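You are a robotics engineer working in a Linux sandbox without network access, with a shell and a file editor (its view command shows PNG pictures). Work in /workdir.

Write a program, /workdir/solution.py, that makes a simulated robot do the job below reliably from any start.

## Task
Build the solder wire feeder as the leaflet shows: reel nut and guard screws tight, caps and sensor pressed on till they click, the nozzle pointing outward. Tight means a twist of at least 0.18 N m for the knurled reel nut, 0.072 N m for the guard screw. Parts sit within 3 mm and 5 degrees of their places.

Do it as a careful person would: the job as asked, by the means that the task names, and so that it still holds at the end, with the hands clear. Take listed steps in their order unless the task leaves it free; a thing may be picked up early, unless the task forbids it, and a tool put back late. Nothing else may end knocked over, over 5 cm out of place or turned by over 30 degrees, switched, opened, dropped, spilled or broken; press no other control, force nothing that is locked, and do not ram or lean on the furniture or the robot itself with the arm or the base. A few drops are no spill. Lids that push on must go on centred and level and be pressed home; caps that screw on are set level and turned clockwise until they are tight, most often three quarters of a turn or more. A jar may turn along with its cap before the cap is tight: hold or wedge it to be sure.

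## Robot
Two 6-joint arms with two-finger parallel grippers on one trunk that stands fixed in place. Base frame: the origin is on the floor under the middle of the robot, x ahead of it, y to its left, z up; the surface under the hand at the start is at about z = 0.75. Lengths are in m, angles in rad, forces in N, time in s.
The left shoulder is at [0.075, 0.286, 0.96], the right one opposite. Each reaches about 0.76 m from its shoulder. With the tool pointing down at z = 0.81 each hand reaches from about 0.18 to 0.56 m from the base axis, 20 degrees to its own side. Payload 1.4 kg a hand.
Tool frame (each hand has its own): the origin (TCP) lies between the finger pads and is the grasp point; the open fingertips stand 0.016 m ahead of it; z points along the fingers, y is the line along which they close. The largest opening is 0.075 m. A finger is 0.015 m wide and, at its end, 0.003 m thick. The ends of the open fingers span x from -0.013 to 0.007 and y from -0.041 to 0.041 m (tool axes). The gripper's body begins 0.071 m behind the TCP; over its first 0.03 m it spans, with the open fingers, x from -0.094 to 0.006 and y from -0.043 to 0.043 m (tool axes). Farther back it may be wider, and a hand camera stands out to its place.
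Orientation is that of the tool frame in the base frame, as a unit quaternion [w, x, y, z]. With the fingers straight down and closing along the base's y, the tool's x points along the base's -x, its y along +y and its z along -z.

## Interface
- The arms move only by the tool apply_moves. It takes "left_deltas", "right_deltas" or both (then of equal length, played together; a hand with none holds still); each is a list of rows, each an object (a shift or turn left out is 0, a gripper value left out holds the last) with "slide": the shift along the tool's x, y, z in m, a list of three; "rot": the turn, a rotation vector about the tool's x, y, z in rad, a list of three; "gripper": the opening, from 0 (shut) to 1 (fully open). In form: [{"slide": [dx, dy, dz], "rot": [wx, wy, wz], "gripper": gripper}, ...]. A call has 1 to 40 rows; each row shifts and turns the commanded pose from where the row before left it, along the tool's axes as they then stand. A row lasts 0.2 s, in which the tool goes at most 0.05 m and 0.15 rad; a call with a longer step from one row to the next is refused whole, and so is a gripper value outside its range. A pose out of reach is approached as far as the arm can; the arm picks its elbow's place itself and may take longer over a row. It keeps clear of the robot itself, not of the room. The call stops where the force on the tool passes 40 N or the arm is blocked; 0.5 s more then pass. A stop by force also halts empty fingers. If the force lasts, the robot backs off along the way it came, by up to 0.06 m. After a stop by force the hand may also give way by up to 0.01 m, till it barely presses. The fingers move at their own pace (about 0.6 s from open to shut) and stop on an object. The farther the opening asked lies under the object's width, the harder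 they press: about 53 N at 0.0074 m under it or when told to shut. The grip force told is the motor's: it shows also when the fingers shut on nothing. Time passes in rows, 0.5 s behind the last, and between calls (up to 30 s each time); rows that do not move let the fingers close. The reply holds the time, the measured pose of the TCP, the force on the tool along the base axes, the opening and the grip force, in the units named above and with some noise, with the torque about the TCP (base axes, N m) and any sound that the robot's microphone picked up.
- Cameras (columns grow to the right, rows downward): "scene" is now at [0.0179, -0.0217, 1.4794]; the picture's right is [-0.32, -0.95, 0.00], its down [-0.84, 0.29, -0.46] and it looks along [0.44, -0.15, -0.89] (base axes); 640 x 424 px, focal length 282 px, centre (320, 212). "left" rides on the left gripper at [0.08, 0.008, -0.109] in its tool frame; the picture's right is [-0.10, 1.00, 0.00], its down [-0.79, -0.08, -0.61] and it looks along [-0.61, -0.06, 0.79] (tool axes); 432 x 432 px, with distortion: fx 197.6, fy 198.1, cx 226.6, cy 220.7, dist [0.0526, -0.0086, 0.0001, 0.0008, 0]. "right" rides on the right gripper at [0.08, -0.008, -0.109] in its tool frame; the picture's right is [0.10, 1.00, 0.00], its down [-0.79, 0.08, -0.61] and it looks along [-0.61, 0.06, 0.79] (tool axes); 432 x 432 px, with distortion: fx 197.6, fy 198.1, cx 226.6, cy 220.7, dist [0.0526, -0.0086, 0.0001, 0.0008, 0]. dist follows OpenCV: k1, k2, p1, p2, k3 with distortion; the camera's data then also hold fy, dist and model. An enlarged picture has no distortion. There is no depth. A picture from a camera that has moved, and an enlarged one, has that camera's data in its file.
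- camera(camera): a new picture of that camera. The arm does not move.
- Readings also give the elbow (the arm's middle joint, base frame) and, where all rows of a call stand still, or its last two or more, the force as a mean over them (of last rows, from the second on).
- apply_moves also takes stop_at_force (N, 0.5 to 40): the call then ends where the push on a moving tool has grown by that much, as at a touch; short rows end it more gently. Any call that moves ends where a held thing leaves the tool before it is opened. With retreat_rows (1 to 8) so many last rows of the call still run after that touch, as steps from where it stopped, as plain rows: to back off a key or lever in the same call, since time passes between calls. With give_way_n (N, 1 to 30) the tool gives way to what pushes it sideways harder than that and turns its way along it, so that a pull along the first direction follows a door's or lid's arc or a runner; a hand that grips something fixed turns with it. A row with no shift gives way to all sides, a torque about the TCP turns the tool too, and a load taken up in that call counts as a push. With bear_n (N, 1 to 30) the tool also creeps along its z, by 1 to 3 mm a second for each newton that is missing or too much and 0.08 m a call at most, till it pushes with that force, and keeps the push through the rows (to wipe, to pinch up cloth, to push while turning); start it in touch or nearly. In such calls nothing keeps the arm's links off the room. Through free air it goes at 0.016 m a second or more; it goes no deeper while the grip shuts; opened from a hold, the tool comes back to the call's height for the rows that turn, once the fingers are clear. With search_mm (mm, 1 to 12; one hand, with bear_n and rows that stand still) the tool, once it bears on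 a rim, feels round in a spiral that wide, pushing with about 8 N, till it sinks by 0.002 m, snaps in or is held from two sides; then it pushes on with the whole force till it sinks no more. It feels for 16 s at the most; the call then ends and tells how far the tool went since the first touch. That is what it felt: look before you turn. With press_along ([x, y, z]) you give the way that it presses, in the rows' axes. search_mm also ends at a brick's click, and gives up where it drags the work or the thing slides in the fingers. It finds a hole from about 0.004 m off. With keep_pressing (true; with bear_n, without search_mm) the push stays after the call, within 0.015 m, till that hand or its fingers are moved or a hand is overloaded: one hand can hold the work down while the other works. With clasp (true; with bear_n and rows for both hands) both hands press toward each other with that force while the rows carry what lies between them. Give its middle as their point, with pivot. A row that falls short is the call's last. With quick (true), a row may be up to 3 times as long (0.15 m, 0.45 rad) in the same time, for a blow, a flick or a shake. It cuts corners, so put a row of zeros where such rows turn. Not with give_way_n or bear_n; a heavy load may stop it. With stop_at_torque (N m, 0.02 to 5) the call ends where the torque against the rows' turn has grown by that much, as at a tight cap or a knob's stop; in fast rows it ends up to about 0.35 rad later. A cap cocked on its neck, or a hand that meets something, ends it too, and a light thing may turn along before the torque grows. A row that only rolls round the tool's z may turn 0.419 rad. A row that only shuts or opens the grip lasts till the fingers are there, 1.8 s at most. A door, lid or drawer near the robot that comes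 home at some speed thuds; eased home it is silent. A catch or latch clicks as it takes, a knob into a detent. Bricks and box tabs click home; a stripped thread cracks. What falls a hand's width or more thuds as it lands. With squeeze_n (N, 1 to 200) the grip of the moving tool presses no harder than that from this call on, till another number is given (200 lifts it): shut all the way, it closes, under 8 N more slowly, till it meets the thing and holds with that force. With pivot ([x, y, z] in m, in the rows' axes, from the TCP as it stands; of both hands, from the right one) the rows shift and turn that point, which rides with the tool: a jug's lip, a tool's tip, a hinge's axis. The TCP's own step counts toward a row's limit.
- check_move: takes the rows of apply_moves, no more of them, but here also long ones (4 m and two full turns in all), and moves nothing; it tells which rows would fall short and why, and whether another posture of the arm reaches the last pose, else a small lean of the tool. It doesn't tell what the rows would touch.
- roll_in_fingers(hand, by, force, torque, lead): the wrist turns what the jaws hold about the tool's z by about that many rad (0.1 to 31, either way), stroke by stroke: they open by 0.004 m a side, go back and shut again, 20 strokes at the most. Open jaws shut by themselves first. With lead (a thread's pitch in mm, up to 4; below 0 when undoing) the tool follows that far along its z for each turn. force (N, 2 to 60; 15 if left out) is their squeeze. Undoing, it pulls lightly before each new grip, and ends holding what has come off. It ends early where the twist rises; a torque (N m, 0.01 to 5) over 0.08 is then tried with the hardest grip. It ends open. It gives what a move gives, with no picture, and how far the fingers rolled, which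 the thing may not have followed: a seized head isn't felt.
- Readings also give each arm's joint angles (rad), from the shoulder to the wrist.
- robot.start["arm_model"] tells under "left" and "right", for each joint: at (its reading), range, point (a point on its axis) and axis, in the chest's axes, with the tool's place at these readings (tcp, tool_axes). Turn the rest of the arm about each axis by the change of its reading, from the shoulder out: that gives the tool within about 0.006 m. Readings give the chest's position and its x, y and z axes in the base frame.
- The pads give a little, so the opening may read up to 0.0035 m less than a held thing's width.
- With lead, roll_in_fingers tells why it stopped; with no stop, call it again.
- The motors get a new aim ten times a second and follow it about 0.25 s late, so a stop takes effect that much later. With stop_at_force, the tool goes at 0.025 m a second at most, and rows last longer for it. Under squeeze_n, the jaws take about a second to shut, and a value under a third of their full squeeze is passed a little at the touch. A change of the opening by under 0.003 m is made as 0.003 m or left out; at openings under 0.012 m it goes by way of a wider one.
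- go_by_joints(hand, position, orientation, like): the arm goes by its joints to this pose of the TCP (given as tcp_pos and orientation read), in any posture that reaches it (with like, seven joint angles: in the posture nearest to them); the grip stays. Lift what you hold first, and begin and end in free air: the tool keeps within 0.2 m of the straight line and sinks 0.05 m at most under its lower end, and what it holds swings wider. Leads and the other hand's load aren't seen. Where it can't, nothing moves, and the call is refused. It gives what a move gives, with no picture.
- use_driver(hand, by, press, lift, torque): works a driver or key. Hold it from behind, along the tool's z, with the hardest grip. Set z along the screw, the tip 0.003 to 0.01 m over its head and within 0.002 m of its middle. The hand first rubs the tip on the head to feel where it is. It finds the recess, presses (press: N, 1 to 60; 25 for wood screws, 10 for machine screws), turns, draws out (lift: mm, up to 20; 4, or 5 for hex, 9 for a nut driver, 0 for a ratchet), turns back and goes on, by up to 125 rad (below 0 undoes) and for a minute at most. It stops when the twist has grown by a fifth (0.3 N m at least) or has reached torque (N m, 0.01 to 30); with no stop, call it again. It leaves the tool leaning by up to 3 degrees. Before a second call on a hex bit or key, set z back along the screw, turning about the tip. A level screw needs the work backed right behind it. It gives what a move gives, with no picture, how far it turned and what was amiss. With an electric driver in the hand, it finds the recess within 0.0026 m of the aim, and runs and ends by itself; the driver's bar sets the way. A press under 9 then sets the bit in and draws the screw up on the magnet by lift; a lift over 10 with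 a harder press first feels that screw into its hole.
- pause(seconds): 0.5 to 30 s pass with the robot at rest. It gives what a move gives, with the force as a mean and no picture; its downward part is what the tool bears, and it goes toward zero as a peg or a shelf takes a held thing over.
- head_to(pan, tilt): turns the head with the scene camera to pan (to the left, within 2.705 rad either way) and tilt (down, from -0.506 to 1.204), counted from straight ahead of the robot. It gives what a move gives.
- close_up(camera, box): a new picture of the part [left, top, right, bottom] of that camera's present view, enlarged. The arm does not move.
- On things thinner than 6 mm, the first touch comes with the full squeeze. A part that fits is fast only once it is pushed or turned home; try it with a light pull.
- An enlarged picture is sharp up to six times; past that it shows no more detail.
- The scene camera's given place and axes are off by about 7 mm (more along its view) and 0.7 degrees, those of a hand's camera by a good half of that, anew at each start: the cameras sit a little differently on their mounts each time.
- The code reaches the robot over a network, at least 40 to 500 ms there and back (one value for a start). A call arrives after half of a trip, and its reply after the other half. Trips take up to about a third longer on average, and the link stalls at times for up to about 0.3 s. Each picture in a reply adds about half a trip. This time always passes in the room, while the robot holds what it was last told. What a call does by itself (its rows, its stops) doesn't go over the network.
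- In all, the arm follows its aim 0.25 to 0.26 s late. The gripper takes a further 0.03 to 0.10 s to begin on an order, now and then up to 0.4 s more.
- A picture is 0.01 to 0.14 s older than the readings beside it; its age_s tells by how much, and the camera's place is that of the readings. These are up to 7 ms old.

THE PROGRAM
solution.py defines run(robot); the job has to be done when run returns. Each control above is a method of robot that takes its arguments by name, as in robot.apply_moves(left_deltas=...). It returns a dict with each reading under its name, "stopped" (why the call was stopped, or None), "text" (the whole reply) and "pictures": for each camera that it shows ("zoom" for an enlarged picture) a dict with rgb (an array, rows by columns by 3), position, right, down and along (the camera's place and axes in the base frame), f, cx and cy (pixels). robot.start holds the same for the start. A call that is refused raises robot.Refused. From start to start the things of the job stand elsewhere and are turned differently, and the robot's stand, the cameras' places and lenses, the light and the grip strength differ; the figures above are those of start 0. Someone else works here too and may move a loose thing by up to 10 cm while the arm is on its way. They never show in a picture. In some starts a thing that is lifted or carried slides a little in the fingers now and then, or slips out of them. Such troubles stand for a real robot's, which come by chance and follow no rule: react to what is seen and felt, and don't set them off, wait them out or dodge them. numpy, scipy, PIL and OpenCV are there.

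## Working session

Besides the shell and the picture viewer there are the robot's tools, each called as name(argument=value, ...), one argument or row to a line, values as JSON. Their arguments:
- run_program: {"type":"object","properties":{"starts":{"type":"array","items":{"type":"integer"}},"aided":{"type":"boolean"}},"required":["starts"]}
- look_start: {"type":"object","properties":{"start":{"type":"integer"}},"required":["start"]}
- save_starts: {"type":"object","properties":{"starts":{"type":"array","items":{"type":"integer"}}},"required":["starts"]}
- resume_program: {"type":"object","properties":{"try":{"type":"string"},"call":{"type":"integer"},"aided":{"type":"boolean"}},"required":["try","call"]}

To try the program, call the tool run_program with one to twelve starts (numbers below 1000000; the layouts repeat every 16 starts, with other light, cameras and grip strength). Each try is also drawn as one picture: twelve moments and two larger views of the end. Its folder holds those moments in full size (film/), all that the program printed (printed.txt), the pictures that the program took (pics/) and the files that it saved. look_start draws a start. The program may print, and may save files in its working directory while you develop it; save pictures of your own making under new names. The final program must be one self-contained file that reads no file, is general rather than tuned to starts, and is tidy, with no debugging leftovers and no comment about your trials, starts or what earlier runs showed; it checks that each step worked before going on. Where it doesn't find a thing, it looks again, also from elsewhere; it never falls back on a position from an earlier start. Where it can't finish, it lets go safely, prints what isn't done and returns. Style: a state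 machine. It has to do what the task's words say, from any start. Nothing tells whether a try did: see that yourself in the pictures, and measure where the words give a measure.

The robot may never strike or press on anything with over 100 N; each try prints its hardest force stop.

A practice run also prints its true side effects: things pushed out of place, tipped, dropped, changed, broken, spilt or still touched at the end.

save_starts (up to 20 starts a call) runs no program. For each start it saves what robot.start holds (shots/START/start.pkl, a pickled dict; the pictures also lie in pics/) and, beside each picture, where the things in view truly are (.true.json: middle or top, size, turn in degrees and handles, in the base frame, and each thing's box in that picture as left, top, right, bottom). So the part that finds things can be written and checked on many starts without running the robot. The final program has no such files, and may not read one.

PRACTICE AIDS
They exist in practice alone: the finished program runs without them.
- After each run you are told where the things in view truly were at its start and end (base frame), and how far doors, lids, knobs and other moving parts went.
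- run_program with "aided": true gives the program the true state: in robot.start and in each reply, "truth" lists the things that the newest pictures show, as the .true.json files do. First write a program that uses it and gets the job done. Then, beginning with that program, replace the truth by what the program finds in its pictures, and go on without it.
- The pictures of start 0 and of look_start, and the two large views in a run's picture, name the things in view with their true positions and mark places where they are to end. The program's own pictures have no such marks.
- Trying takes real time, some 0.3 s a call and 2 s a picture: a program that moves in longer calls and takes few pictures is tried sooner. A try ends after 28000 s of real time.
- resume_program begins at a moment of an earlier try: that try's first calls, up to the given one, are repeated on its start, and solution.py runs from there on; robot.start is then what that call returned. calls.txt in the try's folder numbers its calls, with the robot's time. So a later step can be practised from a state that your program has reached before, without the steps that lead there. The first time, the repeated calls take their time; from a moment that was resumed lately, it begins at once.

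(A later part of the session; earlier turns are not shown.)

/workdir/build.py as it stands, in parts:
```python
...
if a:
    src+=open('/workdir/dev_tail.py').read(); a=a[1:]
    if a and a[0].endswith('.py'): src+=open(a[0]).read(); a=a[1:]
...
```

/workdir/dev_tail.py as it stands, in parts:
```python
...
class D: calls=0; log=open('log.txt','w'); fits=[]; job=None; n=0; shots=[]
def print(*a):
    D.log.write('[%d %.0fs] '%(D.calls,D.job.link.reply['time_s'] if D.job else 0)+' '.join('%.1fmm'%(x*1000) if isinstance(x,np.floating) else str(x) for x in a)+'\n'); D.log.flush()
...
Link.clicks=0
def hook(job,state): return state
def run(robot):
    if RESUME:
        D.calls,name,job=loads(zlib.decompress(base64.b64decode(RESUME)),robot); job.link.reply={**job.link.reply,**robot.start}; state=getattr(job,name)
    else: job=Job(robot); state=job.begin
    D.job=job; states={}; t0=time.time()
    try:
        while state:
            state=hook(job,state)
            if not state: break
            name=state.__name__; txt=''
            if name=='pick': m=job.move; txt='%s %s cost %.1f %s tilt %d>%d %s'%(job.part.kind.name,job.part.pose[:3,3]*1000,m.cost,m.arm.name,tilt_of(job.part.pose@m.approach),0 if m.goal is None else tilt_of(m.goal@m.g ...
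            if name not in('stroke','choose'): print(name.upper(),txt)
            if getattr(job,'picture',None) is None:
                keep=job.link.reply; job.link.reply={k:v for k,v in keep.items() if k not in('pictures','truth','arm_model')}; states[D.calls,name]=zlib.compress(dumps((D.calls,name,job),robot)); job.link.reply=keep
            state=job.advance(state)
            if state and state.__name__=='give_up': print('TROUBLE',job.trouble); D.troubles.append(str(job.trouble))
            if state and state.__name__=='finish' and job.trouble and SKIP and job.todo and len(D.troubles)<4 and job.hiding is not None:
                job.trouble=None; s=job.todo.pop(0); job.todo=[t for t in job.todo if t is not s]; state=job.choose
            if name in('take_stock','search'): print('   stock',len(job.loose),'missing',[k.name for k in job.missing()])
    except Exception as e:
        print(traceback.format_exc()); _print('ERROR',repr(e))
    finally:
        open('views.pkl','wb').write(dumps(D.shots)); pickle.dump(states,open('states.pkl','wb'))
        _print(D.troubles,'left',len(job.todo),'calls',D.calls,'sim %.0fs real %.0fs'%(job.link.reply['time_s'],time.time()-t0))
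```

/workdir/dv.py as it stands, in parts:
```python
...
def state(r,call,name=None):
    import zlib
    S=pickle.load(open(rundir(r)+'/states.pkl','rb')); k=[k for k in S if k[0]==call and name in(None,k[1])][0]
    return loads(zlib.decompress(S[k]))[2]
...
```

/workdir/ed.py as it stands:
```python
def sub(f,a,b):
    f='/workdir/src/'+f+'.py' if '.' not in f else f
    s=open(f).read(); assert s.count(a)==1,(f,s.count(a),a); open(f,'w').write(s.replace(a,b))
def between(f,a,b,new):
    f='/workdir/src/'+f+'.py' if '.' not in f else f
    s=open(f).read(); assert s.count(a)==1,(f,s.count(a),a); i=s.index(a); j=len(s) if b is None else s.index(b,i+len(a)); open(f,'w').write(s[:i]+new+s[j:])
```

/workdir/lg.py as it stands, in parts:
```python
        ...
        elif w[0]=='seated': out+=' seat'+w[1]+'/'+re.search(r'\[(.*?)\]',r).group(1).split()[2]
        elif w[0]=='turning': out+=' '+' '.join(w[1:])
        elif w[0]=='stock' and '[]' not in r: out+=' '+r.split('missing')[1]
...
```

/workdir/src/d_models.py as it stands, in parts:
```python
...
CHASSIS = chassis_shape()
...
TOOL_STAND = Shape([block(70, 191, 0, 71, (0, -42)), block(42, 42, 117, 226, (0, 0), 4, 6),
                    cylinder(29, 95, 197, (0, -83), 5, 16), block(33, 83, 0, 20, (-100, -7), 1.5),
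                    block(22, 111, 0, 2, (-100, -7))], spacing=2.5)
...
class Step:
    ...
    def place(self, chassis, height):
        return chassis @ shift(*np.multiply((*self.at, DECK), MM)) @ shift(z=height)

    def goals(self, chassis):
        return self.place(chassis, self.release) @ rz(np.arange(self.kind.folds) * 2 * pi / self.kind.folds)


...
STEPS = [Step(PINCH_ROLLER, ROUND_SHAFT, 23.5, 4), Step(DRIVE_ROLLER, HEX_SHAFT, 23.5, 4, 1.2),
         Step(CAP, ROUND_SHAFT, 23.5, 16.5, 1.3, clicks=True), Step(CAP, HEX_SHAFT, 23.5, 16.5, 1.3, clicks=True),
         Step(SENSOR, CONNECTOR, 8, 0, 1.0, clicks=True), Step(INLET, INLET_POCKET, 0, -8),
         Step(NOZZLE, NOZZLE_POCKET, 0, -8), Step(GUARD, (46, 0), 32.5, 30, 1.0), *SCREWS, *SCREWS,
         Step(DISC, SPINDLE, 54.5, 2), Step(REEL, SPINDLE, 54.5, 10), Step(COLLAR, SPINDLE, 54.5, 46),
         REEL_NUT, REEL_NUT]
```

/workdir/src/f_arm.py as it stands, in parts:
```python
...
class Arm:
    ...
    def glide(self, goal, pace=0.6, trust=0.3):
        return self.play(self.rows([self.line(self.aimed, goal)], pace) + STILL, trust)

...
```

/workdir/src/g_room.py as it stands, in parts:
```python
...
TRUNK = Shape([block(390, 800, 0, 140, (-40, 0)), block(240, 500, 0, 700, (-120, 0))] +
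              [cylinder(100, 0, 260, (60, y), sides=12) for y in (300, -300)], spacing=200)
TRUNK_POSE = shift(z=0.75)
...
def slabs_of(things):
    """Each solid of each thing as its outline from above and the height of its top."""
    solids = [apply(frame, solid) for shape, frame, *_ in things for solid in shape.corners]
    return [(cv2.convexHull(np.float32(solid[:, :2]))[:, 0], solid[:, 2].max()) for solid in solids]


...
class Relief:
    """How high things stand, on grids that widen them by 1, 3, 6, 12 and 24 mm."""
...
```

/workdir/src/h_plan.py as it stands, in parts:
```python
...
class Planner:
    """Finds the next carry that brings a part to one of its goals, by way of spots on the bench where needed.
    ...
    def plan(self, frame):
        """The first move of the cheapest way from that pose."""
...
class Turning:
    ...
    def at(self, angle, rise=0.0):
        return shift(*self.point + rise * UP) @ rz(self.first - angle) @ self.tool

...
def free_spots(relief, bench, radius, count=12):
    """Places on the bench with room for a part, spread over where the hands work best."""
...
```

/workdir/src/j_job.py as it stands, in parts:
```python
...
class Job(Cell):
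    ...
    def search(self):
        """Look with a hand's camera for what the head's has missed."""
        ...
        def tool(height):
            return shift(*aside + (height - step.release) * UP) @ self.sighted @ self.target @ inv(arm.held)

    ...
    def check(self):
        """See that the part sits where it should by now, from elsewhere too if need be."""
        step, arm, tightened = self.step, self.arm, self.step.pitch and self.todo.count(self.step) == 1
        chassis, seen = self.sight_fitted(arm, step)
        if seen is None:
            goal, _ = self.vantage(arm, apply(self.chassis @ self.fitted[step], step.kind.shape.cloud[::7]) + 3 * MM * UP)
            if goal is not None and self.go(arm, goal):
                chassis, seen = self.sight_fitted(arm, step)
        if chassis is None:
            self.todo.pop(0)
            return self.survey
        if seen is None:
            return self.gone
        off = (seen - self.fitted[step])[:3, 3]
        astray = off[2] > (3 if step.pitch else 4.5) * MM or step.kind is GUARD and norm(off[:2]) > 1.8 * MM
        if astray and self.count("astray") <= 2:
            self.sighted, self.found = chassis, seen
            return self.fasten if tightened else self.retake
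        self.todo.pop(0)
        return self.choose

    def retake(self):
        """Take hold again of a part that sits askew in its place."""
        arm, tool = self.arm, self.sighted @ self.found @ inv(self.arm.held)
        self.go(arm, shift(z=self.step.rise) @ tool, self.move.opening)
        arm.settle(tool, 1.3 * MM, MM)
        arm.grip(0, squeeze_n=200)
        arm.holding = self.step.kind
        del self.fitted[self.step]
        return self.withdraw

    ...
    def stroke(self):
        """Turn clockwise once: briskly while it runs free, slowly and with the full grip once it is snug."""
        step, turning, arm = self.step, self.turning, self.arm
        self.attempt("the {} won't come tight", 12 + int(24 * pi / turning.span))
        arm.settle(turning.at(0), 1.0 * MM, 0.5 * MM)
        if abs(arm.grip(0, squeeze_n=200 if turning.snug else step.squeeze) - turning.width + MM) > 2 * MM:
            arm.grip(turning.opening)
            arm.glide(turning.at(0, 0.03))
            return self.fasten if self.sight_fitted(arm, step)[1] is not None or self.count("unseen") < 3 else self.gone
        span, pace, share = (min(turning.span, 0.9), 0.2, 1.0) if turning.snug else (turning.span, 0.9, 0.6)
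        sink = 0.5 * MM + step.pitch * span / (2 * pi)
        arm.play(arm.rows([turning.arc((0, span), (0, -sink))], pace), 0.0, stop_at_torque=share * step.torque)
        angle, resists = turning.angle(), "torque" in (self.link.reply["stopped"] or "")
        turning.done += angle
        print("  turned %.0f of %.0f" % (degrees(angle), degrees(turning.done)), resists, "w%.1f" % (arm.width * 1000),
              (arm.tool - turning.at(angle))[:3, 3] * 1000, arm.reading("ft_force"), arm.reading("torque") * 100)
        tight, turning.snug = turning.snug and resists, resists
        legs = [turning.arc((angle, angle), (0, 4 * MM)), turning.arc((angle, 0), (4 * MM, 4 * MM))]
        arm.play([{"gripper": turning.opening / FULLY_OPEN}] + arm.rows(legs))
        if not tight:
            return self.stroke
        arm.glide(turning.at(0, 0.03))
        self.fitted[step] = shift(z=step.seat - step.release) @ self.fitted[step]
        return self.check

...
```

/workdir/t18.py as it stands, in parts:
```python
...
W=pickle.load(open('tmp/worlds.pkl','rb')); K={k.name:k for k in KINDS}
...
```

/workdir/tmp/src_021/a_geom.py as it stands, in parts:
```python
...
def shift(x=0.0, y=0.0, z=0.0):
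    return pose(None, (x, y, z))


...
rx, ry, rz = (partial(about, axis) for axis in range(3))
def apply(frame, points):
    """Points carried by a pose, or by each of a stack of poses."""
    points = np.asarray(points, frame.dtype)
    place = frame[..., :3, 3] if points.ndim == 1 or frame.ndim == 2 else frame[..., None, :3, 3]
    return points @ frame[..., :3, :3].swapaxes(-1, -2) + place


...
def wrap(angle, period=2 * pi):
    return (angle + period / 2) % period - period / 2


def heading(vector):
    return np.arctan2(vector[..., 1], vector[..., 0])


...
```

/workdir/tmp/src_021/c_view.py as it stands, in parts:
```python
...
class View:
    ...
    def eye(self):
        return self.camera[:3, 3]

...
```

```bash
cd /workdir && cat src/a_geom.py src/e_find.py
```

```text
from collections import Counter
from copy import copy
from functools import cached_property, lru_cache, partial
from itertools import product

import cv2
import numpy as np
from numpy import cos, degrees, pi, radians, sin
from numpy.linalg import inv, norm
from scipy.spatial import ConvexHull
from scipy.spatial.transform import Rotation

MM = 0.001
UP = np.array([0.0, 0.0, 1.0])


# ---------------------------------------------------------------- poses

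def rot(vector):
    return cv2.Rodrigues(np.asarray(vector, float))[0]


def rotvec(matrix):
    return Rotation.from_matrix(matrix[:3, :3]).as_rotvec()


def pose(turn=None, place=(0, 0, 0)):
    out = np.eye(4)
    out[:3, 3] = place
    if turn is not None:
        out[:3, :3] = turn
    return out


def shift(x=0.0, y=0.0, z=0.0):
    return pose(None, (x, y, z))


def about(axis, angle):
    """A turn about axis 0, 1 or 2; an array of angles gives a stack of poses."""
    out = np.zeros(np.shape(angle) + (4, 4)) + np.eye(4)
    i, j = (axis + 1) % 3, (axis + 2) % 3
    out[..., i, i] = out[..., j, j] = cos(angle)
    out[..., j, i], out[..., i, j] = sin(angle), -sin(angle)
    return out


rx, ry, rz = (partial(about, axis) for axis in range(3))


def apply(frame, points):
    """Points carried by a pose, or by each of a stack of poses."""
    points = np.asarray(points, frame.dtype)
    place = frame[..., :3, 3] if points.ndim == 1 or frame.ndim == 2 else frame[..., None, :3, 3]
    return points @ frame[..., :3, :3].swapaxes(-1, -2) + place


def turned(frame, turn, point):
    """A pose turned about a point."""
    return shift(*point) @ turn @ shift(*-np.asarray(point)) @ frame


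def unit(vector):
    return vector / (norm(vector, axis=-1, keepdims=True) + 1e-12)


def wrap(angle, period=2 * pi):
    return (angle + period / 2) % period - period / 2


def heading(vector):
    return np.arctan2(vector[..., 1], vector[..., 0])


def angle_between(a, b):
    return np.arccos(np.clip(unit(a) @ unit(b), -1, 1))


def turn_onto(a, b):
    """The least rotation that takes direction a to direction b."""
    axis = np.cross(a, b)
    return rot((unit(axis) if axis.any() else unit(np.cross(a, (1, 0, 0)))) * angle_between(a, b))


def blend(a, b, share):
    turn = a[:3, :3] @ rot(share * rotvec(a[:3, :3].T @ b[:3, :3]))
    return pose(turn, a[:3, 3] + share * (b[:3, 3] - a[:3, 3]))


def gap(a, b):
    """Distance and angle between two poses."""
    return norm(a[:3, 3] - b[:3, 3]), norm(rotvec(a[:3, :3].T @ b[:3, :3]))


# ---------------------------------------------------------------- finding things

def sweep(view, shape, frame, yaws, span, others=()):
    """The places near a pose where a shape matches at each of some turns about its origin, best first."""
    found = [slide_match(view, shape, turned(frame, rz(yaw), frame[:3, 3]), others, span) for yaw in yaws]
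    return [frame for frame, _ in sorted(found, key=lambda match: -match[1])]


def best_fit(view, shape, guesses, leeway, span, others=(), reach=10):
    fits = []
    for guess in guesses:
        start, _ = slide_match(view, shape, guess, others, span)
        rough = Fit([view], shape, start, leeway, others, reach=reach)
        fits.append(Fit([view], shape, rough.pose, leeway, others, expected=start, reach=4))
    return max(fits, key=lambda fit: fit.quality)


SURVEY_LEEWAY = (0.02, 0.02, 0.012, 0.012, 0.012, 0.1)


def find_chassis(coarse, fine, level, shape, others, before=None):
    """The chassis anywhere on the bench; if it was seen before, it is still about the same way round."""
    middle = coarse.on_level(coarse.size / 2, level)
    plates = sweep(coarse, DECK_PLATE, shift(*middle), radians(np.arange(0, 180, 3)), 0.65)[:2]
    guesses = [plate @ rz(yaw) for plate in plates for yaw in (0, pi)]
    if before is not None:
        guesses = [before] + [guess for guess in guesses if gap(guess, before)[1] < pi / 2]
    return best_fit(fine, shape, guesses, SURVEY_LEEWAY, 0.01, others)


def find_tool_stand(coarse, fine, level):
    yellow = blobs((coarse.tints[..., 1] > 0.9) & (coarse.tints[..., 0] > -0.4), 100)
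    if not yellow:
        return None
    driver = coarse.on_level(yellow[0].mean(0), level + 0.17) - 0.17 * UP
    guesses = sweep(coarse, TOOL_STAND, shift(*driver), radians(np.arange(0, 360, 5)), 0.04)[:2]
    return best_fit(fine, TOOL_STAND, guesses, SURVEY_LEEWAY, 0.01)


def bench_outline(view, level):
    """The corners of the convex part of the bench top that this view shows."""
    patches = blobs(grown(grown(view.green, -3), 3), 0.03 * view.green.size)
    return view.on_level(cv2.convexHull(np.vstack(patches))[:, 0], level)


def colour_of(view, inside):
    """The tints of the pixels inside that aren't bench, against those of the bench around them."""
    own, around = inside & ~view.green, view.green & ~inside
    if own.sum() < 6 or around.sum() < 6:
        return None
    return np.median(view.tints[own], axis=0) - np.median(view.tints[around], axis=0)


def likeness(view, kind, fit, others, leniency):
    """How well a part lying on the bench in the fitted pose explains the picture, from 0 to 1."""
    part, mm = [(kind.shape, fit.pose)], view.scale(fit.pose[:3, 3]) * MM
    inside, known = view.mask(part, -0.4 * mm), view.mask(others, 1.5 * mm)
    ring = view.mask(part, 3.5 * mm) & ~view.mask(part, 1.5 * mm) & ~known
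    if (inside & ~known).sum() > 0.25 * inside.sum():
        inside &= ~known
    colour = colour_of(view, inside)
    if colour is None or not ring.any():
        return 0.0
    filled = min(1.0, (~view.green[inside]).mean() / 0.65)
    shown = min(1.0, fit.length / (view.outline(kind.shape, fit.pose)[3].sum() + 1) / 0.5)
    return fit.quality * filled * shown * view.green[ring].mean() / (1 + (kind.mismatch(colour) / leniency) ** 4)


def fit_lying(view, kind, frame, span, others, leniency=3):
    """A part near that pose on the bench, at whatever turn: its likeness, with that leniency on colour, and pose."""
    middle, level = apply(frame, kind.shape.middle), apply(frame, kind.shape.cloud)[:, 2].min()
    half = (kind.shape.radius + span + 0.008) * view.scale(middle)
    view = view.cut(view.pixel(middle) - half, view.pixel(middle) + half)
    matches = [slide_match(view, kind.shape, turned(frame, rz(yaw), middle), others, span) for yaw in kind.yaws(frame)]
    likeliest = [match for match, _ in sorted(matches, key=lambda one: -one[1])[:3]]
    leeway = (0.01, 0.01, 0.003, 0.008, 0.008, 1e-4 if kind.folds == ROUND and upright(frame) else 0.2)
    reach, fits = np.clip(1.5 * MM * view.scale(middle), 3, 10), []
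    for guess in [standing(view, kind.shape, match, level) for match in likeliest] + [likeliest[0], matches[0][0]]:
        start, _ = slide_match(view, kind.shape, guess, others, 0.002)
        expected = standing(view, kind.shape, start, level)
        rough = Fit([view], kind.shape, start, leeway, others, expected, reach=reach)
        fits.append(Fit([view], kind.shape, rough.pose, leeway, others, expected, reach=4))
    fit = max(fits, key=lambda one: one.merit)
    return likeness(view, kind, fit, others, leniency), fit.pose


def fit_held(view, kind, expected, tool, others):
    """A part between the fingers: near where it is expected, or wherever it has slid or swung to."""
    def refined(start, slide, swing):
        leeway = (slide, 0.0005, slide, 0.008, swing, 0.05 if kind.folds == 6 else 0.008)
        rough = Fit([view], kind.shape, start, leeway, others, axes=tool[:3, :3], reach=14)
        return Fit([view], kind.shape, rough.pose, leeway, others, start, tool[:3, :3], reach=4)

    pads = apply(tool, (0, 0, 0.01))
    swung = [turned(expected, pose(rot(angle * tool[:3, 1])), pads) for angle in radians(np.arange(-40, 41, 8))]
    matches = sorted((slide_match(view, kind.shape, frame, others, 0.008) for frame in swung), key=lambda one: -one[1])
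    slid = max((refined(frame, 0.004, 0.1) for frame, _ in matches[:3]), key=lambda fit: fit.quality)
    plain = max((refined(frame, 0.002, 0.02) for frame in (expected, slide_match(view, kind.shape, expected, others, 0.005)[0])),
                key=lambda fit: fit.quality)
    fit = slid if slid.quality > plain.quality + 0.07 else plain
    fit.pose = expected @ kind.nearest_turn(inv(expected) @ fit.pose, np.eye(4))
    return fit


def fit_on_axis(view, shape, frame, rises, others):
    """A part that may sit at any of these heights over a pose."""
    starts = [shift(z=rise) @ frame for rise in rises]
    starts.sort(key=lambda start: -slide_match(view, shape, start, others, 0.0015)[1])
    leeway, fits = (0.0007, 0.0007, 0.004, 0.02, 0.02, 0.03), []
    for start in starts[:3]:
        rough = Fit([view], shape, start, leeway, others, reach=12)
        fits.append(Fit([view], shape, rough.pose, leeway, others, start, reach=4))
    return max(fits, key=lambda fit: fit.quality)


def grounded(shape, frame, level):
    """That pose, raised or lowered till the shape stands on that level."""
    return shift(z=level - apply(frame, shape.cloud)[:, 2].min()) @ frame


def standing(view, shape, frame, level):
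    """That pose, slid along the line of sight till the shape stands on that level."""
    ray = apply(frame, shape.middle) - view.eye
    return shift(*ray * (level - apply(frame, shape.cloud)[:, 2].min()) / min(ray[2], -0.01)) @ frame


def tempered(view, shape, fitted, expected, doubt):
    """A fitted pose, slid along the line of sight toward an expected one: a small thing's size tells its distance badly."""
    ray, miss = apply(fitted, shape.middle) - view.eye, apply(expected, shape.middle) - apply(fitted, shape.middle)
    blur, way = norm(ray) * 0.2 * MM / shape.radius, unit(ray)
    doubt += 0.6 * norm(np.cross(miss, way))
    return shift(*way * (miss @ way) * blur ** 2 / (blur ** 2 + doubt ** 2)) @ fitted


def within_reach(point):
    return min(norm(point[:2] - shoulder(side)[:2]) for side in (1, -1)) < 0.72 and abs(point[1]) < 0.68


def find_parts(view, kinds, bench, others):
    """The parts of these kinds on the bench outline, as (likeness, kind, pose), and the mask of what is left."""
    level, found, others, tried = bench[0, 2], [], list(others), set()
    mm = view.scale(view.on_level(view.size / 2, level)) * MM
    for _ in range(2):
        left = view.cover([bench], -1.5 * mm) & ~view.green & ~view.mask(others, 2 * mm)
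        for patch in blobs(left, 12 * mm ** 2):
            if patch.tobytes() in tried or np.ptp(patch, axis=0).max() > 150 * mm or not within_reach(
                    view.on_level(patch.mean(0), level)):
                continue
            tried.add(patch.tobytes())
            best = max(readings_of(view, kinds, patch, level, others), key=lambda one: one[0], default=(0,))
            if best[0] > 0.4:
                found.append(best)
                others.append((best[1].shape, best[2], 0.0))
    return sorted(found, key=lambda one: -one[0]), left & ~view.mask(others, 2 * mm)


def readings_of(view, kinds, patch, level, others):
    """What a patch in the picture may be."""
    low, high = patch.min(0), patch.max(0)
    near = view.cut(low - 25, high + 25)
    inside = cv2.fillPoly(np.zeros(near.green.shape, np.uint8), [np.int32(patch + near.centre - view.centre)], 1)
    colour = colour_of(near, inside > 0)
    for kind in kinds:
        if colour is None or kind.mismatch(colour) > 4:
            continue
        for rank, rest in enumerate(kind.rests):
            height = apply(rest, kind.shape.middle)[2]
            frame = shift(*view.on_level((low + high) / 2, level + height) - apply(rest, kind.shape.middle)) @ rest
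            size = cv2.contourArea(cv2.convexHull(np.float32(view.pixel(apply(frame, kind.shape.cloud)))))
            if 0.2 < inside.sum() / size < 2.5:
                span = abs(norm(high - low) / 2 / view.scale(frame[:3, 3]) - kind.shape.radius) + 0.005
                score, place = fit_lying(view, kind, frame, span, others)
                yield score - 0.08 * (rank > 0), kind, place
                if score > 0.7:
                    break
```

```bash
cd /workdir && cat src/b_shape.py src/c_view.py
```

```text
# ---------------------------------------------------------------- shapes

def circle(diameter, z, at=(0, 0), sides=36):
    a = np.arange(sides) * 2 * pi / sides
    return np.c_[at[0] + diameter / 2 * cos(a), at[1] + diameter / 2 * sin(a), z + 0 * a]


def rectangle(length, width, z, at=(0, 0), corner=0.0):
    points = []
    for k, (sx, sy) in enumerate(((1, 1), (-1, 1), (-1, -1), (1, -1))):
        for a in (k + np.linspace(0, 1, 4 if corner > 1.5 else 2 if corner else 1)) * pi / 2:
            points.append((at[0] + sx * (length / 2 - corner) + corner * cos(a),
                           at[1] + sy * (width / 2 - corner) + corner * sin(a), z))
    return np.array(points)


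def cylinder(diameter, low, high, at=(0, 0), bevel=0.0, sides=36):
    rings = [(diameter - 2 * bevel, low), (diameter, low + bevel),
             (diameter, high - bevel), (diameter - 2 * bevel, high)]
    return np.vstack([circle(d, z, at, sides) for d, z in rings])


def block(length, width, low, high, at=(0, 0), bevel=0.0, corner=0.0):
    rings = [(bevel, low), (0, low + bevel), (0, high - bevel), (bevel, high)]
    return np.vstack([rectangle(length - 2 * b, width - 2 * b, z, at, max(corner - b, 0))
                      for b, z in rings])


class Shape:
    """Convex solids and anticlockwise lines on their faces, given in mm, kept as points along edges.

    The first few solids may be bevelled boxes, whose edges show faintly between two faces as well."""

    SAMPLES = "point", "tangent", "face", "other_face", "owner", "length", "inner"

    def __init__(self, solids, marks=(), hidden=(), spacing=1.0, boxes=0):
        self.planes, self.corners, samples = [], [], []
        for owner, points in enumerate(list(solids) + list(hidden)):
            hull = ConvexHull(np.unique(np.round(points, 4), axis=0) * MM)
            self.planes.append(np.unique(np.round(hull.equations, 6), axis=0))
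            self.corners.append(hull.points[hull.vertices])
            if owner >= len(solids):
                continue
            for face, others in enumerate(hull.neighbors):
                for k, other in enumerate(others):
                    one, two = hull.equations[[face, other], :3]
                    if other > face and one @ two < 0.9999:
                        ends = hull.points[np.delete(hull.simplices[face], k)]
                        for inner in (False, True)[:1 + (owner < boxes)]:
                            samples += self.along(*ends, one, two, owner, spacing, inner)
        for line in marks:
            following = np.roll(line, -1, axis=0)
            face = unit(np.cross(line, following).sum(0))
            for a, b in zip(line * MM, following * MM):
                samples += self.along(a, b, face, face, -1, spacing, True)
        (self.point, self.tangent, self.face, self.other_face,
         self.owner, self.length, self.inner) = map(np.array, zip(*samples))
        self.cloud = np.vstack(self.corners)
        self.low, self.high = self.cloud.min(0), self.cloud.max(0)
        self.radius = norm(self.high - self.low) / 2
        self.middle = (self.low + self.high) / 2

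    @staticmethod
    def along(a, b, face, other_face, owner, spacing, inner):
        count = max(1, round(norm(b - a) / (spacing * MM)))
        length = norm(b - a) / count * (0.2 if inner and owner >= 0 else 1)
        return [(a + (b - a) * (k + 0.5) / count, unit(b - a), face, other_face, owner, length, inner)
                for k in range(count)]

    def keep(self, chosen):
        for name in self.SAMPLES:
            setattr(self, name, getattr(self, name)[chosen])

    def carrying(self, things):
        """This shape joined with others that are placed in its frame."""
        whole = copy(self)
        for shape, place in things:
            ways = [way @ place[:3, :3].T for way in (shape.tangent, shape.face, shape.other_face)]
            owner = np.where(shape.owner < 0, -1, shape.owner + len(whole.planes))
            for name, added in zip(self.SAMPLES, (apply(place, shape.point), *ways, owner, shape.length, shape.inner)):
                setattr(whole, name, np.concatenate([getattr(whole, name), added]))
            whole.planes = whole.planes + [planes @ inv(place) for planes in shape.planes]
            whole.corners = whole.corners + [apply(place, solid) for solid in shape.corners]
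        return whole

    def hides(self, eye, points, margin=0.0, owner=None):
        """Which points lie behind this shape as seen from the eye, all in the shape's frame."""
        hidden = np.zeros(len(points), bool)
        ray = eye - points
        if not (norm(np.cross(unit(ray), self.middle - points), axis=1) < self.radius + 2 * margin).any():
            return hidden
        for k, planes in enumerate(self.planes):
            start = points @ planes[:, :3].T + planes[:, 3] - margin
            rate = ray @ planes[:, :3].T
            cross = -start / np.where(abs(rate) < 1e-12, 1e-12, rate)
            enter = np.where(rate < 0, cross, 0).max(1).clip(0.004)
            leave = np.where(rate >= 0, cross, 1).min(1)
            hidden |= (enter < leave) & (True if owner is None else owner != k)
        return hidden

    def edges(self, eye):
        """Indices of the points on outlines and marks that the eye sees."""
        ray = unit(eye - self.point)
        one, two = (ray * self.face).sum(1), (ray * self.other_face).sum(1)
        index = np.flatnonzero(np.where(self.inner, np.minimum(one, two) > 0.15, one * two < 0))
        return index[~self.hides(eye, self.point[index], owner=self.owner[index])]

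    def juts_into(self, points):
        """Whether any solid but the first comes within 0.8 mm of one of these points."""
        return any(((points @ p[:, :3].T + p[:, 3]).max(1) < 0.8 * MM).any() for p in self.planes[1:])
# ---------------------------------------------------------------- pictures

def disc(radius):
    return cv2.getStructuringElement(cv2.MORPH_ELLIPSE, (2 * radius + 1,) * 2)


def grown(mask, pixels):
    change = cv2.dilate if pixels > 0 else cv2.erode
    return change(np.uint8(mask), disc(abs(round(pixels)))) > 0


def blobs(mask, least):
    """The outlines of the patches of at least that many pixels, largest first."""
    outlines = cv2.findContours(np.uint8(mask), cv2.RETR_LIST, cv2.CHAIN_APPROX_NONE)[0]
    outer = [line[:, 0] for line in outlines if -cv2.contourArea(line, True) >= least]
    return sorted(outer, key=cv2.contourArea, reverse=True)


class View:
    """An undistorted picture and the pose of its camera."""

    def __init__(self, picture, camera):
        self.rgb, self.camera = np.float32(picture["rgb"]), camera
        self.f, self.centre = picture["f"], np.array([picture["cx"], picture["cy"]]) - 0.5
        self.size = np.array(self.rgb.shape[1::-1])

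    @property
    def eye(self):
        return self.camera[:3, 3]

    def pixel(self, points):
        seen = apply(inv(self.camera), points)
        return seen[..., :2] / seen[..., 2:].clip(1e-3) * self.f + self.centre

    def ray(self, pixels):
        flat = (np.asarray(pixels, float) - self.centre) / self.f
        return np.concatenate([flat, np.ones_like(flat[..., :1])], -1) @ self.camera[:3, :3].T

    def on_level(self, pixels, z):
        ray = self.ray(pixels)
        return self.eye + ray * (z - self.eye[2]) / ray[..., 2:].clip(None, -1e-3)

    def holds(self, pixels, border=0):
        return ((pixels > border) & (pixels < self.size - 1 - border)).all(-1)

    def scale(self, point):
        """Pixels to the metre at that point."""
        return self.f / max(apply(inv(self.camera), point)[2], 0.02)

    def cover(self, clouds, grow=0):
        """The pixels covered by the convex hull of each cloud of points."""
        out = np.zeros(self.rgb.shape[:2], np.uint8)
        for cloud in clouds:
            cloud = cloud[apply(inv(self.camera), cloud)[:, 2] > 0.01]
            if len(cloud) > 2:
                cv2.fillConvexPoly(out, cv2.convexHull(np.int32(self.pixel(cloud).clip(-2e4, 2e4) * 8)), 1, shift=3)
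        return grown(out, grow)

    def mask(self, things, grow=0):
        return self.cover([apply(frame, solid) for shape, frame, *_ in things for solid in shape.corners], grow)

    @cached_property
    def tone(self):
        return cv2.GaussianBlur(np.sqrt(self.rgb + 6) * 16, (0, 0), 0.9)

    @cached_property
    def directions(self):
        """Per pixel, the doubled angle of the edge there, as a vector no longer than 1."""
        gx, gy = (cv2.Sobel(self.tone, cv2.CV_32F, *d) / 8 for d in ((1, 0), (0, 1)))
        xx, yy, xy = (gx * gx).sum(2), (gy * gy).sum(2), (gx * gy).sum(2)
        return np.dstack([xx - yy, 2 * xy]) / (xx + yy + 25)[..., None]

    @cached_property
    def tints(self):
        """Per pixel, the logs of green over red, of green over blue and of the brightness."""
        red, green, blue = cv2.split(np.log(cv2.GaussianBlur(self.rgb, (0, 0), 1.0) + 8))
        return np.dstack([green - red, green - blue, (red + green + blue) / 3])

    @cached_property
    def green(self):
        """Which pixels show the bare green bench top."""
        over_red, over_blue = self.tints[..., 0], self.tints[..., 1]
        likely = (over_blue > -0.08) & (over_blue < 0.5)
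        sample = over_red[likely & (over_red > 0.25)]
        return likely & (over_red > 0.6 * (np.median(sample) if sample.size else 0.45))

    def from_above(self, low, high, level, step):
        """This picture as a camera at the same place would take it looking straight down on a patch of a level."""
        x, y = np.meshgrid(np.arange(low[0], high[0], step), np.arange(high[1], low[1], -step))
        source = self.rgb if step * self.scale((x.mean(), y.mean(), level)) < 2 else cv2.blur(self.rgb, (3, 3))
        rgb = cv2.remap(source, np.float32(self.pixel(np.dstack([x, y, 0 * x + level]))), None, cv2.INTER_LINEAR)
        lens = dict(f=(self.eye[2] - level) / step, cx=(self.eye[0] - low[0]) / step + 0.5,
                    cy=(high[1] - self.eye[1]) / step + 0.5)
        return View(dict(lens, rgb=rgb), shift(*self.eye) @ rx(pi))

    def cut(self, low, high):
        """The part of this view between two corners, in pixels."""
        low, high = np.int32(low).clip(0, self.size - 2), np.int32(high).clip(2, self.size)
        part = copy(self)
        for name in ("rgb", "tone", "directions", "tints", "green"):
            setattr(part, name, getattr(self, name)[low[1]:high[1], low[0]:high[0]])
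        part.centre, part.size = self.centre - low, high - low
        return part

    def outline(self, shape, frame, others=(), most=700):
        """Visible edge points of a shape: in its own frame, in pixels, with their normals and lengths."""
        index = shape.edges(apply(inv(frame), self.eye))
        points = apply(frame, shape.point[index])
        keep = self.holds(self.pixel(points), 3)
        for other, where, margin in others:
            back = inv(where)
            keep[keep] = ~other.hides(apply(back, self.eye), apply(back, points[keep]), margin)
        index, points = index[keep], points[keep]
        step = len(index) // most + 1
        index, points = index[::step], points[::step]
        pixels = self.pixel(points)
        way = self.pixel(points + shape.tangent[index] @ frame[:3, :3].T * 1e-4) - pixels
        length = norm(way, axis=1) * 1e4 * shape.length[index] * step
        return shape.point[index], pixels, unit(way)[:, ::-1] * (1, -1), length

    def nearest_edges(self, pixels, normals, reach):
        """Offset along each normal to the likeliest edge, and that edge's strength from 0 to 1."""
        half = int(2.5 * reach) + 3
        steps = np.arange(-half, half + 1)
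        line = pixels[:, None] + steps[:, None] * normals[:, None]
        profile = 0
        for aside in (-1.2, 0, 1.2):
            at = np.float32(line + aside * (normals[:, None, ::-1] * (1, -1)))
            profile += cv2.remap(self.tone, at, None, cv2.INTER_LINEAR, borderMode=cv2.BORDER_REPLICATE) / 3
        slope = norm(profile[:, 2:] - profile[:, :-2], axis=2) / 2
        before, middle, after = slope[:, :-2], slope[:, 1:-1], slope[:, 2:]
        strength = middle ** 2 / (middle ** 2 + 25) * (middle >= before) * (middle > after)
        offset = steps[2:-2] + (before - after) / (2 * (before - 2 * middle + after)).clip(None, -1e-6)
        offset = np.where(strength > 0, offset, steps[2:-2])
        best = (strength * middle ** 0.5 * np.exp(-0.5 * (offset / reach) ** 2)).argmax(1)
        rows = np.arange(len(pixels))
        return offset[rows, best], strength[rows, best]


def slide_match(view, shape, frame, others, span):
    """Shift a shape across the line of sight, by up to span, to where its edges fit best."""
    _, pixels, normals, length = view.outline(shape, frame, others)
    if len(pixels) < 8:
        return frame, 0.0
    middle = apply(frame, shape.middle)
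    scale = view.scale(middle)
    radius = int(min(span * scale, 260)) + 2
    low = pixels.min(0).astype(int) - 1
    high = np.minimum(pixels.max(0).astype(int) + 3, view.size)
    stencil = np.zeros((high[1] - low[1], high[0] - low[0], 2), np.float32)
    doubled = np.c_[normals[:, 0] ** 2 - normals[:, 1] ** 2, 2 * normals[:, 0] * normals[:, 1]]
    column, row = np.int32(pixels - low + 0.5).T
    np.add.at(stencil, (row, column), doubled * length[:, None] / length.sum())
    flow = cv2.warpAffine(view.directions, np.c_[np.eye(2), radius - low], (high - low + 2 * radius).tolist(),
                          flags=cv2.INTER_NEAREST)
    score = cv2.matchTemplate(flow, stencil, cv2.TM_CCORR)
    steps = np.arange(-radius, radius + 1)
    score = cv2.GaussianBlur(score, (0, 0), 1.2) * (1 - 0.25 * (steps ** 2 + steps[:, None] ** 2) / radius ** 2)
    _, best, _, place = cv2.minMaxLoc(score)
    move = view.camera[:3, :2] @ (np.array(place) - radius) / scale
    return shift(*move) @ frame, best


class Fit:
    """A shape's pose, fitted to the edges in one or more views.

    leeway is the doubt about the expected pose: along and about the given axes."""

    def __init__(self, views, shape, start, leeway, others=(), expected=None, axes=np.eye(3), reach=7.0):
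        expected = start if expected is None else expected
        prior = np.diag(1 / np.square(leeway))
        self.pose, self.quality, self.length = start, 0.0, 0.0
        self.doubt = inv(prior)
        grain = np.clip(0.2 * MM * views[0].scale(apply(start, shape.middle)), 1, 1.6)
        for width in np.r_[np.geomspace(reach, 1.6 * grain, 6), np.array([1.4, 1.2, 1.2]) * grain]:
            middle = apply(self.pose, shape.middle)
            slopes, offsets, strengths, lengths = [], [], [], []
            for view in views:
                points, pixels, normals, length = view.outline(shape, self.pose, others)
                if len(points) < 4:
                    continue
                offset, strength = view.nearest_edges(pixels, normals, width)
                points = apply(self.pose, points)
                depth = apply(inv(view.camera), points)[:, 2:]
                pull = np.c_[normals * view.f, -((pixels - view.centre) * normals).sum(1)] / depth
                pull = pull @ view.camera[:3, :3].T
                slopes.append(np.c_[pull @ axes, np.cross(points - middle, pull) @ axes])
                offsets.append(offset)
                strengths.append(strength)
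                lengths.append(length)
            if not slopes:
                return
            slope, offset, strength, length = map(np.concatenate, (slopes, offsets, strengths, lengths))
            drift = np.r_[(middle - apply(expected, shape.middle)) @ axes,
                          rotvec(self.pose[:3, :3] @ expected[:3, :3].T) @ axes]
            step = np.zeros(6)
            for _ in range(4):
                miss = (offset - slope @ step) / (0.6 * width)
                weight = strength * length / 12 / (1 + miss ** 2) ** 2 / (0.5 * width) ** 2
                normal = slope.T @ (slope * weight[:, None]) + prior
                step = np.linalg.solve(normal, slope.T @ (weight * offset) - prior @ drift)
            self.pose = pose(rot(axes @ step[3:]), middle + axes @ step[:3]) @ shift(*-middle) @ self.pose
        self.doubt = inv(normal)
        self.length = length.sum()
        matched = abs(offset - slope @ step) < 1.5 * grain
        self.quality = (length * np.minimum(2 * strength, 1) * matched).sum() / self.length

    @property
    def merit(self):
        return self.quality * np.sqrt(self.length)
```

```bash
cd /workdir && python - <<'E'
import json,glob
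f=sorted(glob.glob('shots/*/pics/*scene*.true.json'))[0]
d=json.load(open(f))
print(type(d)); 
L=d if isinstance(d,list) else d.get('things',d)
for t in (L if isinstance(L,list) else L.items()): print({k:v for k,v in t.items() if k not in('box','box_px')} if isinstance(t,dict) else t)
E
cat t18.py; cat exp.py | head -20
```

```text
<class 'dict'>
{'name': 'feeder chassis', 'centre': [0.345, -0.157, 0.806], 'size': [0.23, 0.096, 0.112], 'yaw': 57.0, 'tilt': 0, 'foot_top_z': [0.75, 0.862]}
{'name': 'brake disc', 'centre': [0.265, 0.023, 0.754], 'size': [0.04, 0.04, 0.008], 'yaw': 34.0, 'tilt': 0, 'foot_top_z': [0.75, 0.758]}
{'name': 'solder wire reel', 'centre': [0.506, -0.242, 0.768], 'size': [0.056, 0.056, 0.036], 'yaw': 106.0, 'tilt': 0, 'foot_top_z': [0.75, 0.786]}
{'name': 'reel collar', 'centre': [0.51, -0.09, 0.755], 'size': [0.032, 0.032, 0.01], 'yaw': -80.0, 'tilt': 0, 'foot_top_z': [0.75, 0.76]}
{'name': 'drive roller', 'centre': [0.202, -0.263, 0.756], 'size': [0.024, 0.024, 0.012], 'yaw': 149.0, 'tilt': 0, 'foot_top_z': [0.75, 0.762]}
{'name': 'pinch roller', 'centre': [0.199, -0.191, 0.756], 'size': [0.024, 0.024, 0.012], 'yaw': 81.0, 'tilt': 0, 'foot_top_z': [0.75, 0.762]}
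{'name': 'inlet guide', 'centre': [0.296, 0.139, 0.764], 'size': [0.014, 0.022, 0.028], 'yaw': -72.0, 'tilt': 0, 'foot_top_z': [0.75, 0.778]}
{'name': 'outlet nozzle', 'centre': [0.316, 0.088, 0.764], 'size': [0.037, 0.022, 0.028], 'yaw': 99.0, 'tilt': 0, 'foot_top_z': [0.75, 0.778]}
{'name': 'roller guard', 'centre': [0.359, -0.509, 0.754], 'size': [0.046, 0.092, 0.008], 'yaw': -161.0, 'tilt': 0, 'foot_top_z': [0.75, 0.758]}
{'name': 'knurled reel nut', 'centre': [0.421, 0.032, 0.757], 'size': [0.028, 0.028, 0.015], 'yaw': 78.0, 'tilt': 0, 'foot_top_z': [0.75, 0.765]}
{'name': 'roller cap', 'centre': [0.277, -0.313, 0.755], 'size': [0.013, 0.013, 0.01], 'yaw': 87.0, 'tilt': 0, 'foot_top_z': [0.75, 0.76]}
{'name': 'roller cap', 'centre': [0.362, -0.398, 0.755], 'size': [0.013, 0.013, 0.01], 'yaw': 100.0, 'tilt': 0, 'foot_top_z': [0.75, 0.76]}
{'name': 'wire sensor', 'centre': [0.507, 0.018, 0.758], 'size': [0.016, 0.028, 0.022], 'yaw': 120.0, 'tilt': 90, 'foot_top_z': [0.75, 0.766]}
{'name': 'guard screw', 'centre': [0.338, -0.341, 0.753], 'size': [0.009, 0.009, 0.016], 'yaw': 145.0, 'tilt': 78, 'foot_top_z': [0.746, 0.761]}
{'name': 'electric cross screwdriver', 'centre': [0.514, -0.37, 0.909], 'size': [0.042, 0.042, 0.134], 'yaw': -90.0, 'tilt': 0, 'foot_top_z': [0.842, 0.976]}
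{'name': 'way bar (green end pushed in: it drives in; red: o', 'centre': [0.509, -0.37, 0.858], 'moves': 'slides', 'axis': [-1.0, 0.0, -0.01], 'now': 0.005, 'shut_open': [-0.005, 0.005]}
from dv import *
import time,sys
W=pickle.load(open('tmp/worlds.pkl','rb')); K={k.name:k for k in KINDS}
class R: start=pickle.load(open('shots/15/start.pkl','rb'))
L=Link(R); arms=[Arm(L,h,Calibration()) for h in SIDES]
def desc(arm,T): 
    q=arm.solve(T); return '%s t%d r%d'%(arm.name[0],round(degrees(np.arctan2(-T[2,0],-T[2,2]))),degrees(q[5]))
if __name__=='__main__':
  for st in map(int,sys.argv[1:]) if sys.argv[1:] else W:
    w=W[st]; C=w['chassis']; loose=[[K[n],T] for n,T in w['parts']]; fixed=[(CHASSIS,C),(TOOL_STAND,w['stand']),(TRUNK,TRUNK_POSE)]; out=[]; done={}; t0=time.time()
    for step in STEPS:
        if step in done:
            rel=Relief(.75,slabs_of([f for f in fixed if f is not done[step]]+[(k.shape,T) for k,T in loose])+w['clutter'])
            t=max((Turning(a,rel,step.place(C,step.floor)[:3,3],step.kind.holds[0][1],tl) for a,tl in product(arms,TILTS)),key=lambda o:o.worth)
            out.append('turn %s%d t%d'%(t.arm.name[0],degrees(t.span),round(degrees(np.arctan2(-t.tool[2,0],-t.tool[2,2]))))); continue
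        c=[p for p in loose if p[0] is step.kind]
        if not c: out.append(step.kind.name+' MISSING'); continue
        p=c[0]; txt=''
        for n in range(4):
            rel=Relief(.75,slabs_of(fixed+[(k.shape,T) for k,T in loose if T is not p[1]])+w['clutter'])
            p[1]=grounded(p[0].shape,p[1],.75); m=Planner(arms,rel,step.kind,step.goals(C),step.rise,free_spots(rel,w['bench'],step.kind.shape.radius)).plan(p[1])
            if m.cost==np.inf: txt+=' NO PLAN'; break
            txt+=' [%.1f %s>%s]'%(m.cost,desc(m.arm,p[1]@m.grip),desc(m.arm,m.goal@m.grip)[2:])
            if m.rest is None: break
            p[1]=m.rest
        loose=[q for q in loose if q is not p]; fixed.append((step.kind.shape,step.place(C,step.release))); done[step]=fixed[-1]
        if n or m.cost>3 or sys.argv[1:] or step.pitch: out.append(step.kind.name[-6:]+txt)
    print(st,'%.0fs'%(time.time()-t0),'; '.join(out))
def main(b,robot):
    b.play({h:b.jpath(h,PARK) for h in SIDE})
    b.r=robot.head_to(pan=-0.2,tilt=0.95)
    p=b.cam('scene','full')
    for j in range(3):
        for i in range(3):
            l,t=80+160*i,70+106*j
            b.keep(robot.close_up(camera='scene',box=[l,t,l+160,t+106])['pictures']['zoom'],'scene','tile')
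```

```bash
cd /workdir && export OMP_NUM_THREADS=1 && cat > p3.py <<'E'
from ed import *
J='src/j_job.py'
sub(J,"self.sighted, self.found = chassis, seen","self.sighted, self.target = chassis, seen")
sub(J,"self.sighted @ self.found @ inv(self.arm.held)","self.sighted @ self.target @ inv(self.arm.held)")
sub(J,"self.fitted[step] = shift(z=step.seat - step.release) @ self.fitted[step]","self.fitted[step] = step.place(np.eye(4), step.seat)")
T='dev_tail.py'
sub(T,"def hook(job,state): return state\n",'''FAST=False; ONLY=None
TRUE={'brake disc':'brake disc','collar':'reel collar','reel nut':'knurled reel nut','reel':'solder wire reel','nozzle':'outlet nozzle','sensor':'wire sensor','guard':'roller guard'}
def true_of(name,near):
    T=getattr(D,'truth',None)
    if isinstance(T,dict): T=T.get('things') or [t for v in T.values() for t in (v if isinstance(v,list) else [])]
    c=[t for t in T or [] if t['name']==TRUE.get(name,name)]
    return min(c,key=lambda t:norm(t['centre']-near)) if c else None
def true_rel(job,kind,near):
    c=true_of('feeder chassis',near); p=true_of(kind.name,near)
    if c: D.tc=c
    c=getattr(D,'tc',None)
    if not c or not p: return None
    C=shift(*c['centre'][:2],.75)@rz(radians(c['yaw']))
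    return apply(inv(C),p['centre']),p['tilt'],wrap(p['yaw']-c['yaw'],360/kind.folds)
def hook(job,state):
    name=state.__name__
    if ONLY and name=='begin': job.todo=[s for i,s in enumerate(STEPS) if i in ONLY]
    if name=='insert':
        T=job.arm.tool@job.arm.held; m=apply(T,job.step.kind.shape.middle); t=true_rel(job,job.step.kind,m)
        if t: print('   truth-est',(t[0]-apply(inv(job.sighted),m))*1000,'tilt',t[1],'est %.0f'%degrees(np.arccos(T[2,2])),'yaw %.0f'%(t[2]-wrap(degrees(heading((inv(job.sighted)@T)[:,0])),360/job.step.kind.folds)))
    if getattr(D,'checked',None):
        s=D.checked; D.checked=None; m=apply(s.place(np.eye(4),s.seat),s.kind.shape.middle); t=true_rel(job,s.kind,apply(job.chassis,m))
        if t: print('   truth-seat',(t[0]-m)*1000,'tilt',t[1],'yaw %.0f'%t[2])
    if name=='check': D.checked=job.step
    if FAST and name=='stroke' and job.turning.done>radians(FAST):
        job.arm.glide(job.turning.at(0,0.03)); job.todo.pop(0); return job.choose
    return state
''')
sub(T,"if name not in('stroke','choose'): print(name.upper(),txt)","if name not in('stroke','choose'): print(name.upper(),txt)\n            cpu=time.process_time()")
sub(T,"            if state and state.__name__=='give_up'","            if time.process_time()-cpu>8: print('   cpu %.0fs'%(time.process_time()-cpu))\n            if state and state.__name__=='give_up'")
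sub('lg.py',"        elif w[0]=='turning'","        elif w[0]=='truth-est': out+=' e'+re.search(r'\\[(.*?)\\]',r).group(0)\n        elif w[0]=='truth-seat':\n            v=[float(x) for x in re.search(r'\\[(.*?)\\]',r).group(1).split()]\n            if max(map(abs,v))>1.6 or int(w[-3])>2: out+=' TRUE'+r.split('truth-seat')[1]\n        elif w[0]=='pull': out+=' '+r\n        elif w[0] in('RETAKE','GONE'): out+=' %s@%s'%(w[0],c)\n        elif w[0]=='turning'")
E
python p3.py && echo "FAST=150" > fast.py && python build.py dev fast.py && cat > t36.py <<'E'
from t18 import *
for st in (33,34,42):
    w=W[st]; C=w['chassis']; fixed=[(CHASSIS,C),(TOOL_STAND,w['stand']),(TRUNK,TRUNK_POSE)]
    for name,step in (('inlet guide',STEPS[5]),('nozzle',STEPS[6]),('roller cap',STEPS[2]),('guard',STEPS[7]),('pinch roller',STEPS[0]),('guard screw',STEPS[8])):
        k=K[name]; T0=[T for n,T in w['parts'] if n==name][0]
        rel=Relief(.75,slabs_of(fixed+[(K[n].shape,T) for n,T in w['parts'] if T is not T0])+w['clutter'])
        out=[]
        for rest in k.rests[1:]:
            F=shift(*T0[:2,3],.75)@rz(1.)@rest; t0=time.time(); txt=''
            for n in range(4):
                m=Planner(arms,rel,k,step.goals(C),step.rise,free_spots(rel,w['bench'],k.shape.radius)).plan(F)
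                if m.cost==np.inf: txt+='NO'; break
                txt+='%.1f>'%m.cost
                if m.rest is None: break
                F=m.rest
            out.append(txt)
        print(st,name,out)
E
time python t36.py
```

```text
2286 lines
33 inlet guide ['7.3>3.8>0.1>', '7.8>3.6>0.2>', '8.0>3.8>0.1>']
33 nozzle ['NO', '6.8>3.5>', '9.1>4.8>0.3>', '5.4>0.7>', 'NO', '9.6>5.0>0.3>']
33 roller cap ['NO', '11.0>7.0>3.2>']
33 guard ['3.3>', 'NO']
33 pinch roller ['5.1>']
33 guard screw ['NO']
34 inlet guide ['7.2>4.4>0.7>', '6.5>3.8>', '7.2>3.8>']
34 nozzle ['3.3>0.6>', '6.9>4.2>0.8>', '8.2>5.3>0.2>', '5.4>0.8>', 'NO', '9.8>5.3>0.2>']
34 roller cap ['7.8>4.8>', '12.0>8.1>4.3>0.7>']
34 guard ['4.7>0.1>', 'NO']
34 pinch roller ['9.2>3.6>']
34 guard screw ['NO']
42 inlet guide ['6.8>3.7>0.2>', '4.1>0.2>', '8.6>6.0>2.2>']
42 nozzle ['3.4>0.6>', '4.4>0.6>', '8.3>5.5>0.6>', '5.7>0.8>', 'NO', '7.6>4.1>0.6>']
42 roller cap ['3.4>', '9.0>6.4>2.4>']
42 guard ['4.1>', 'NO']
42 pinch roller ['3.9>']
42 guard screw ['NO']
real	0m51.801s
user	0m51.456s
sys	0m0.268s
```

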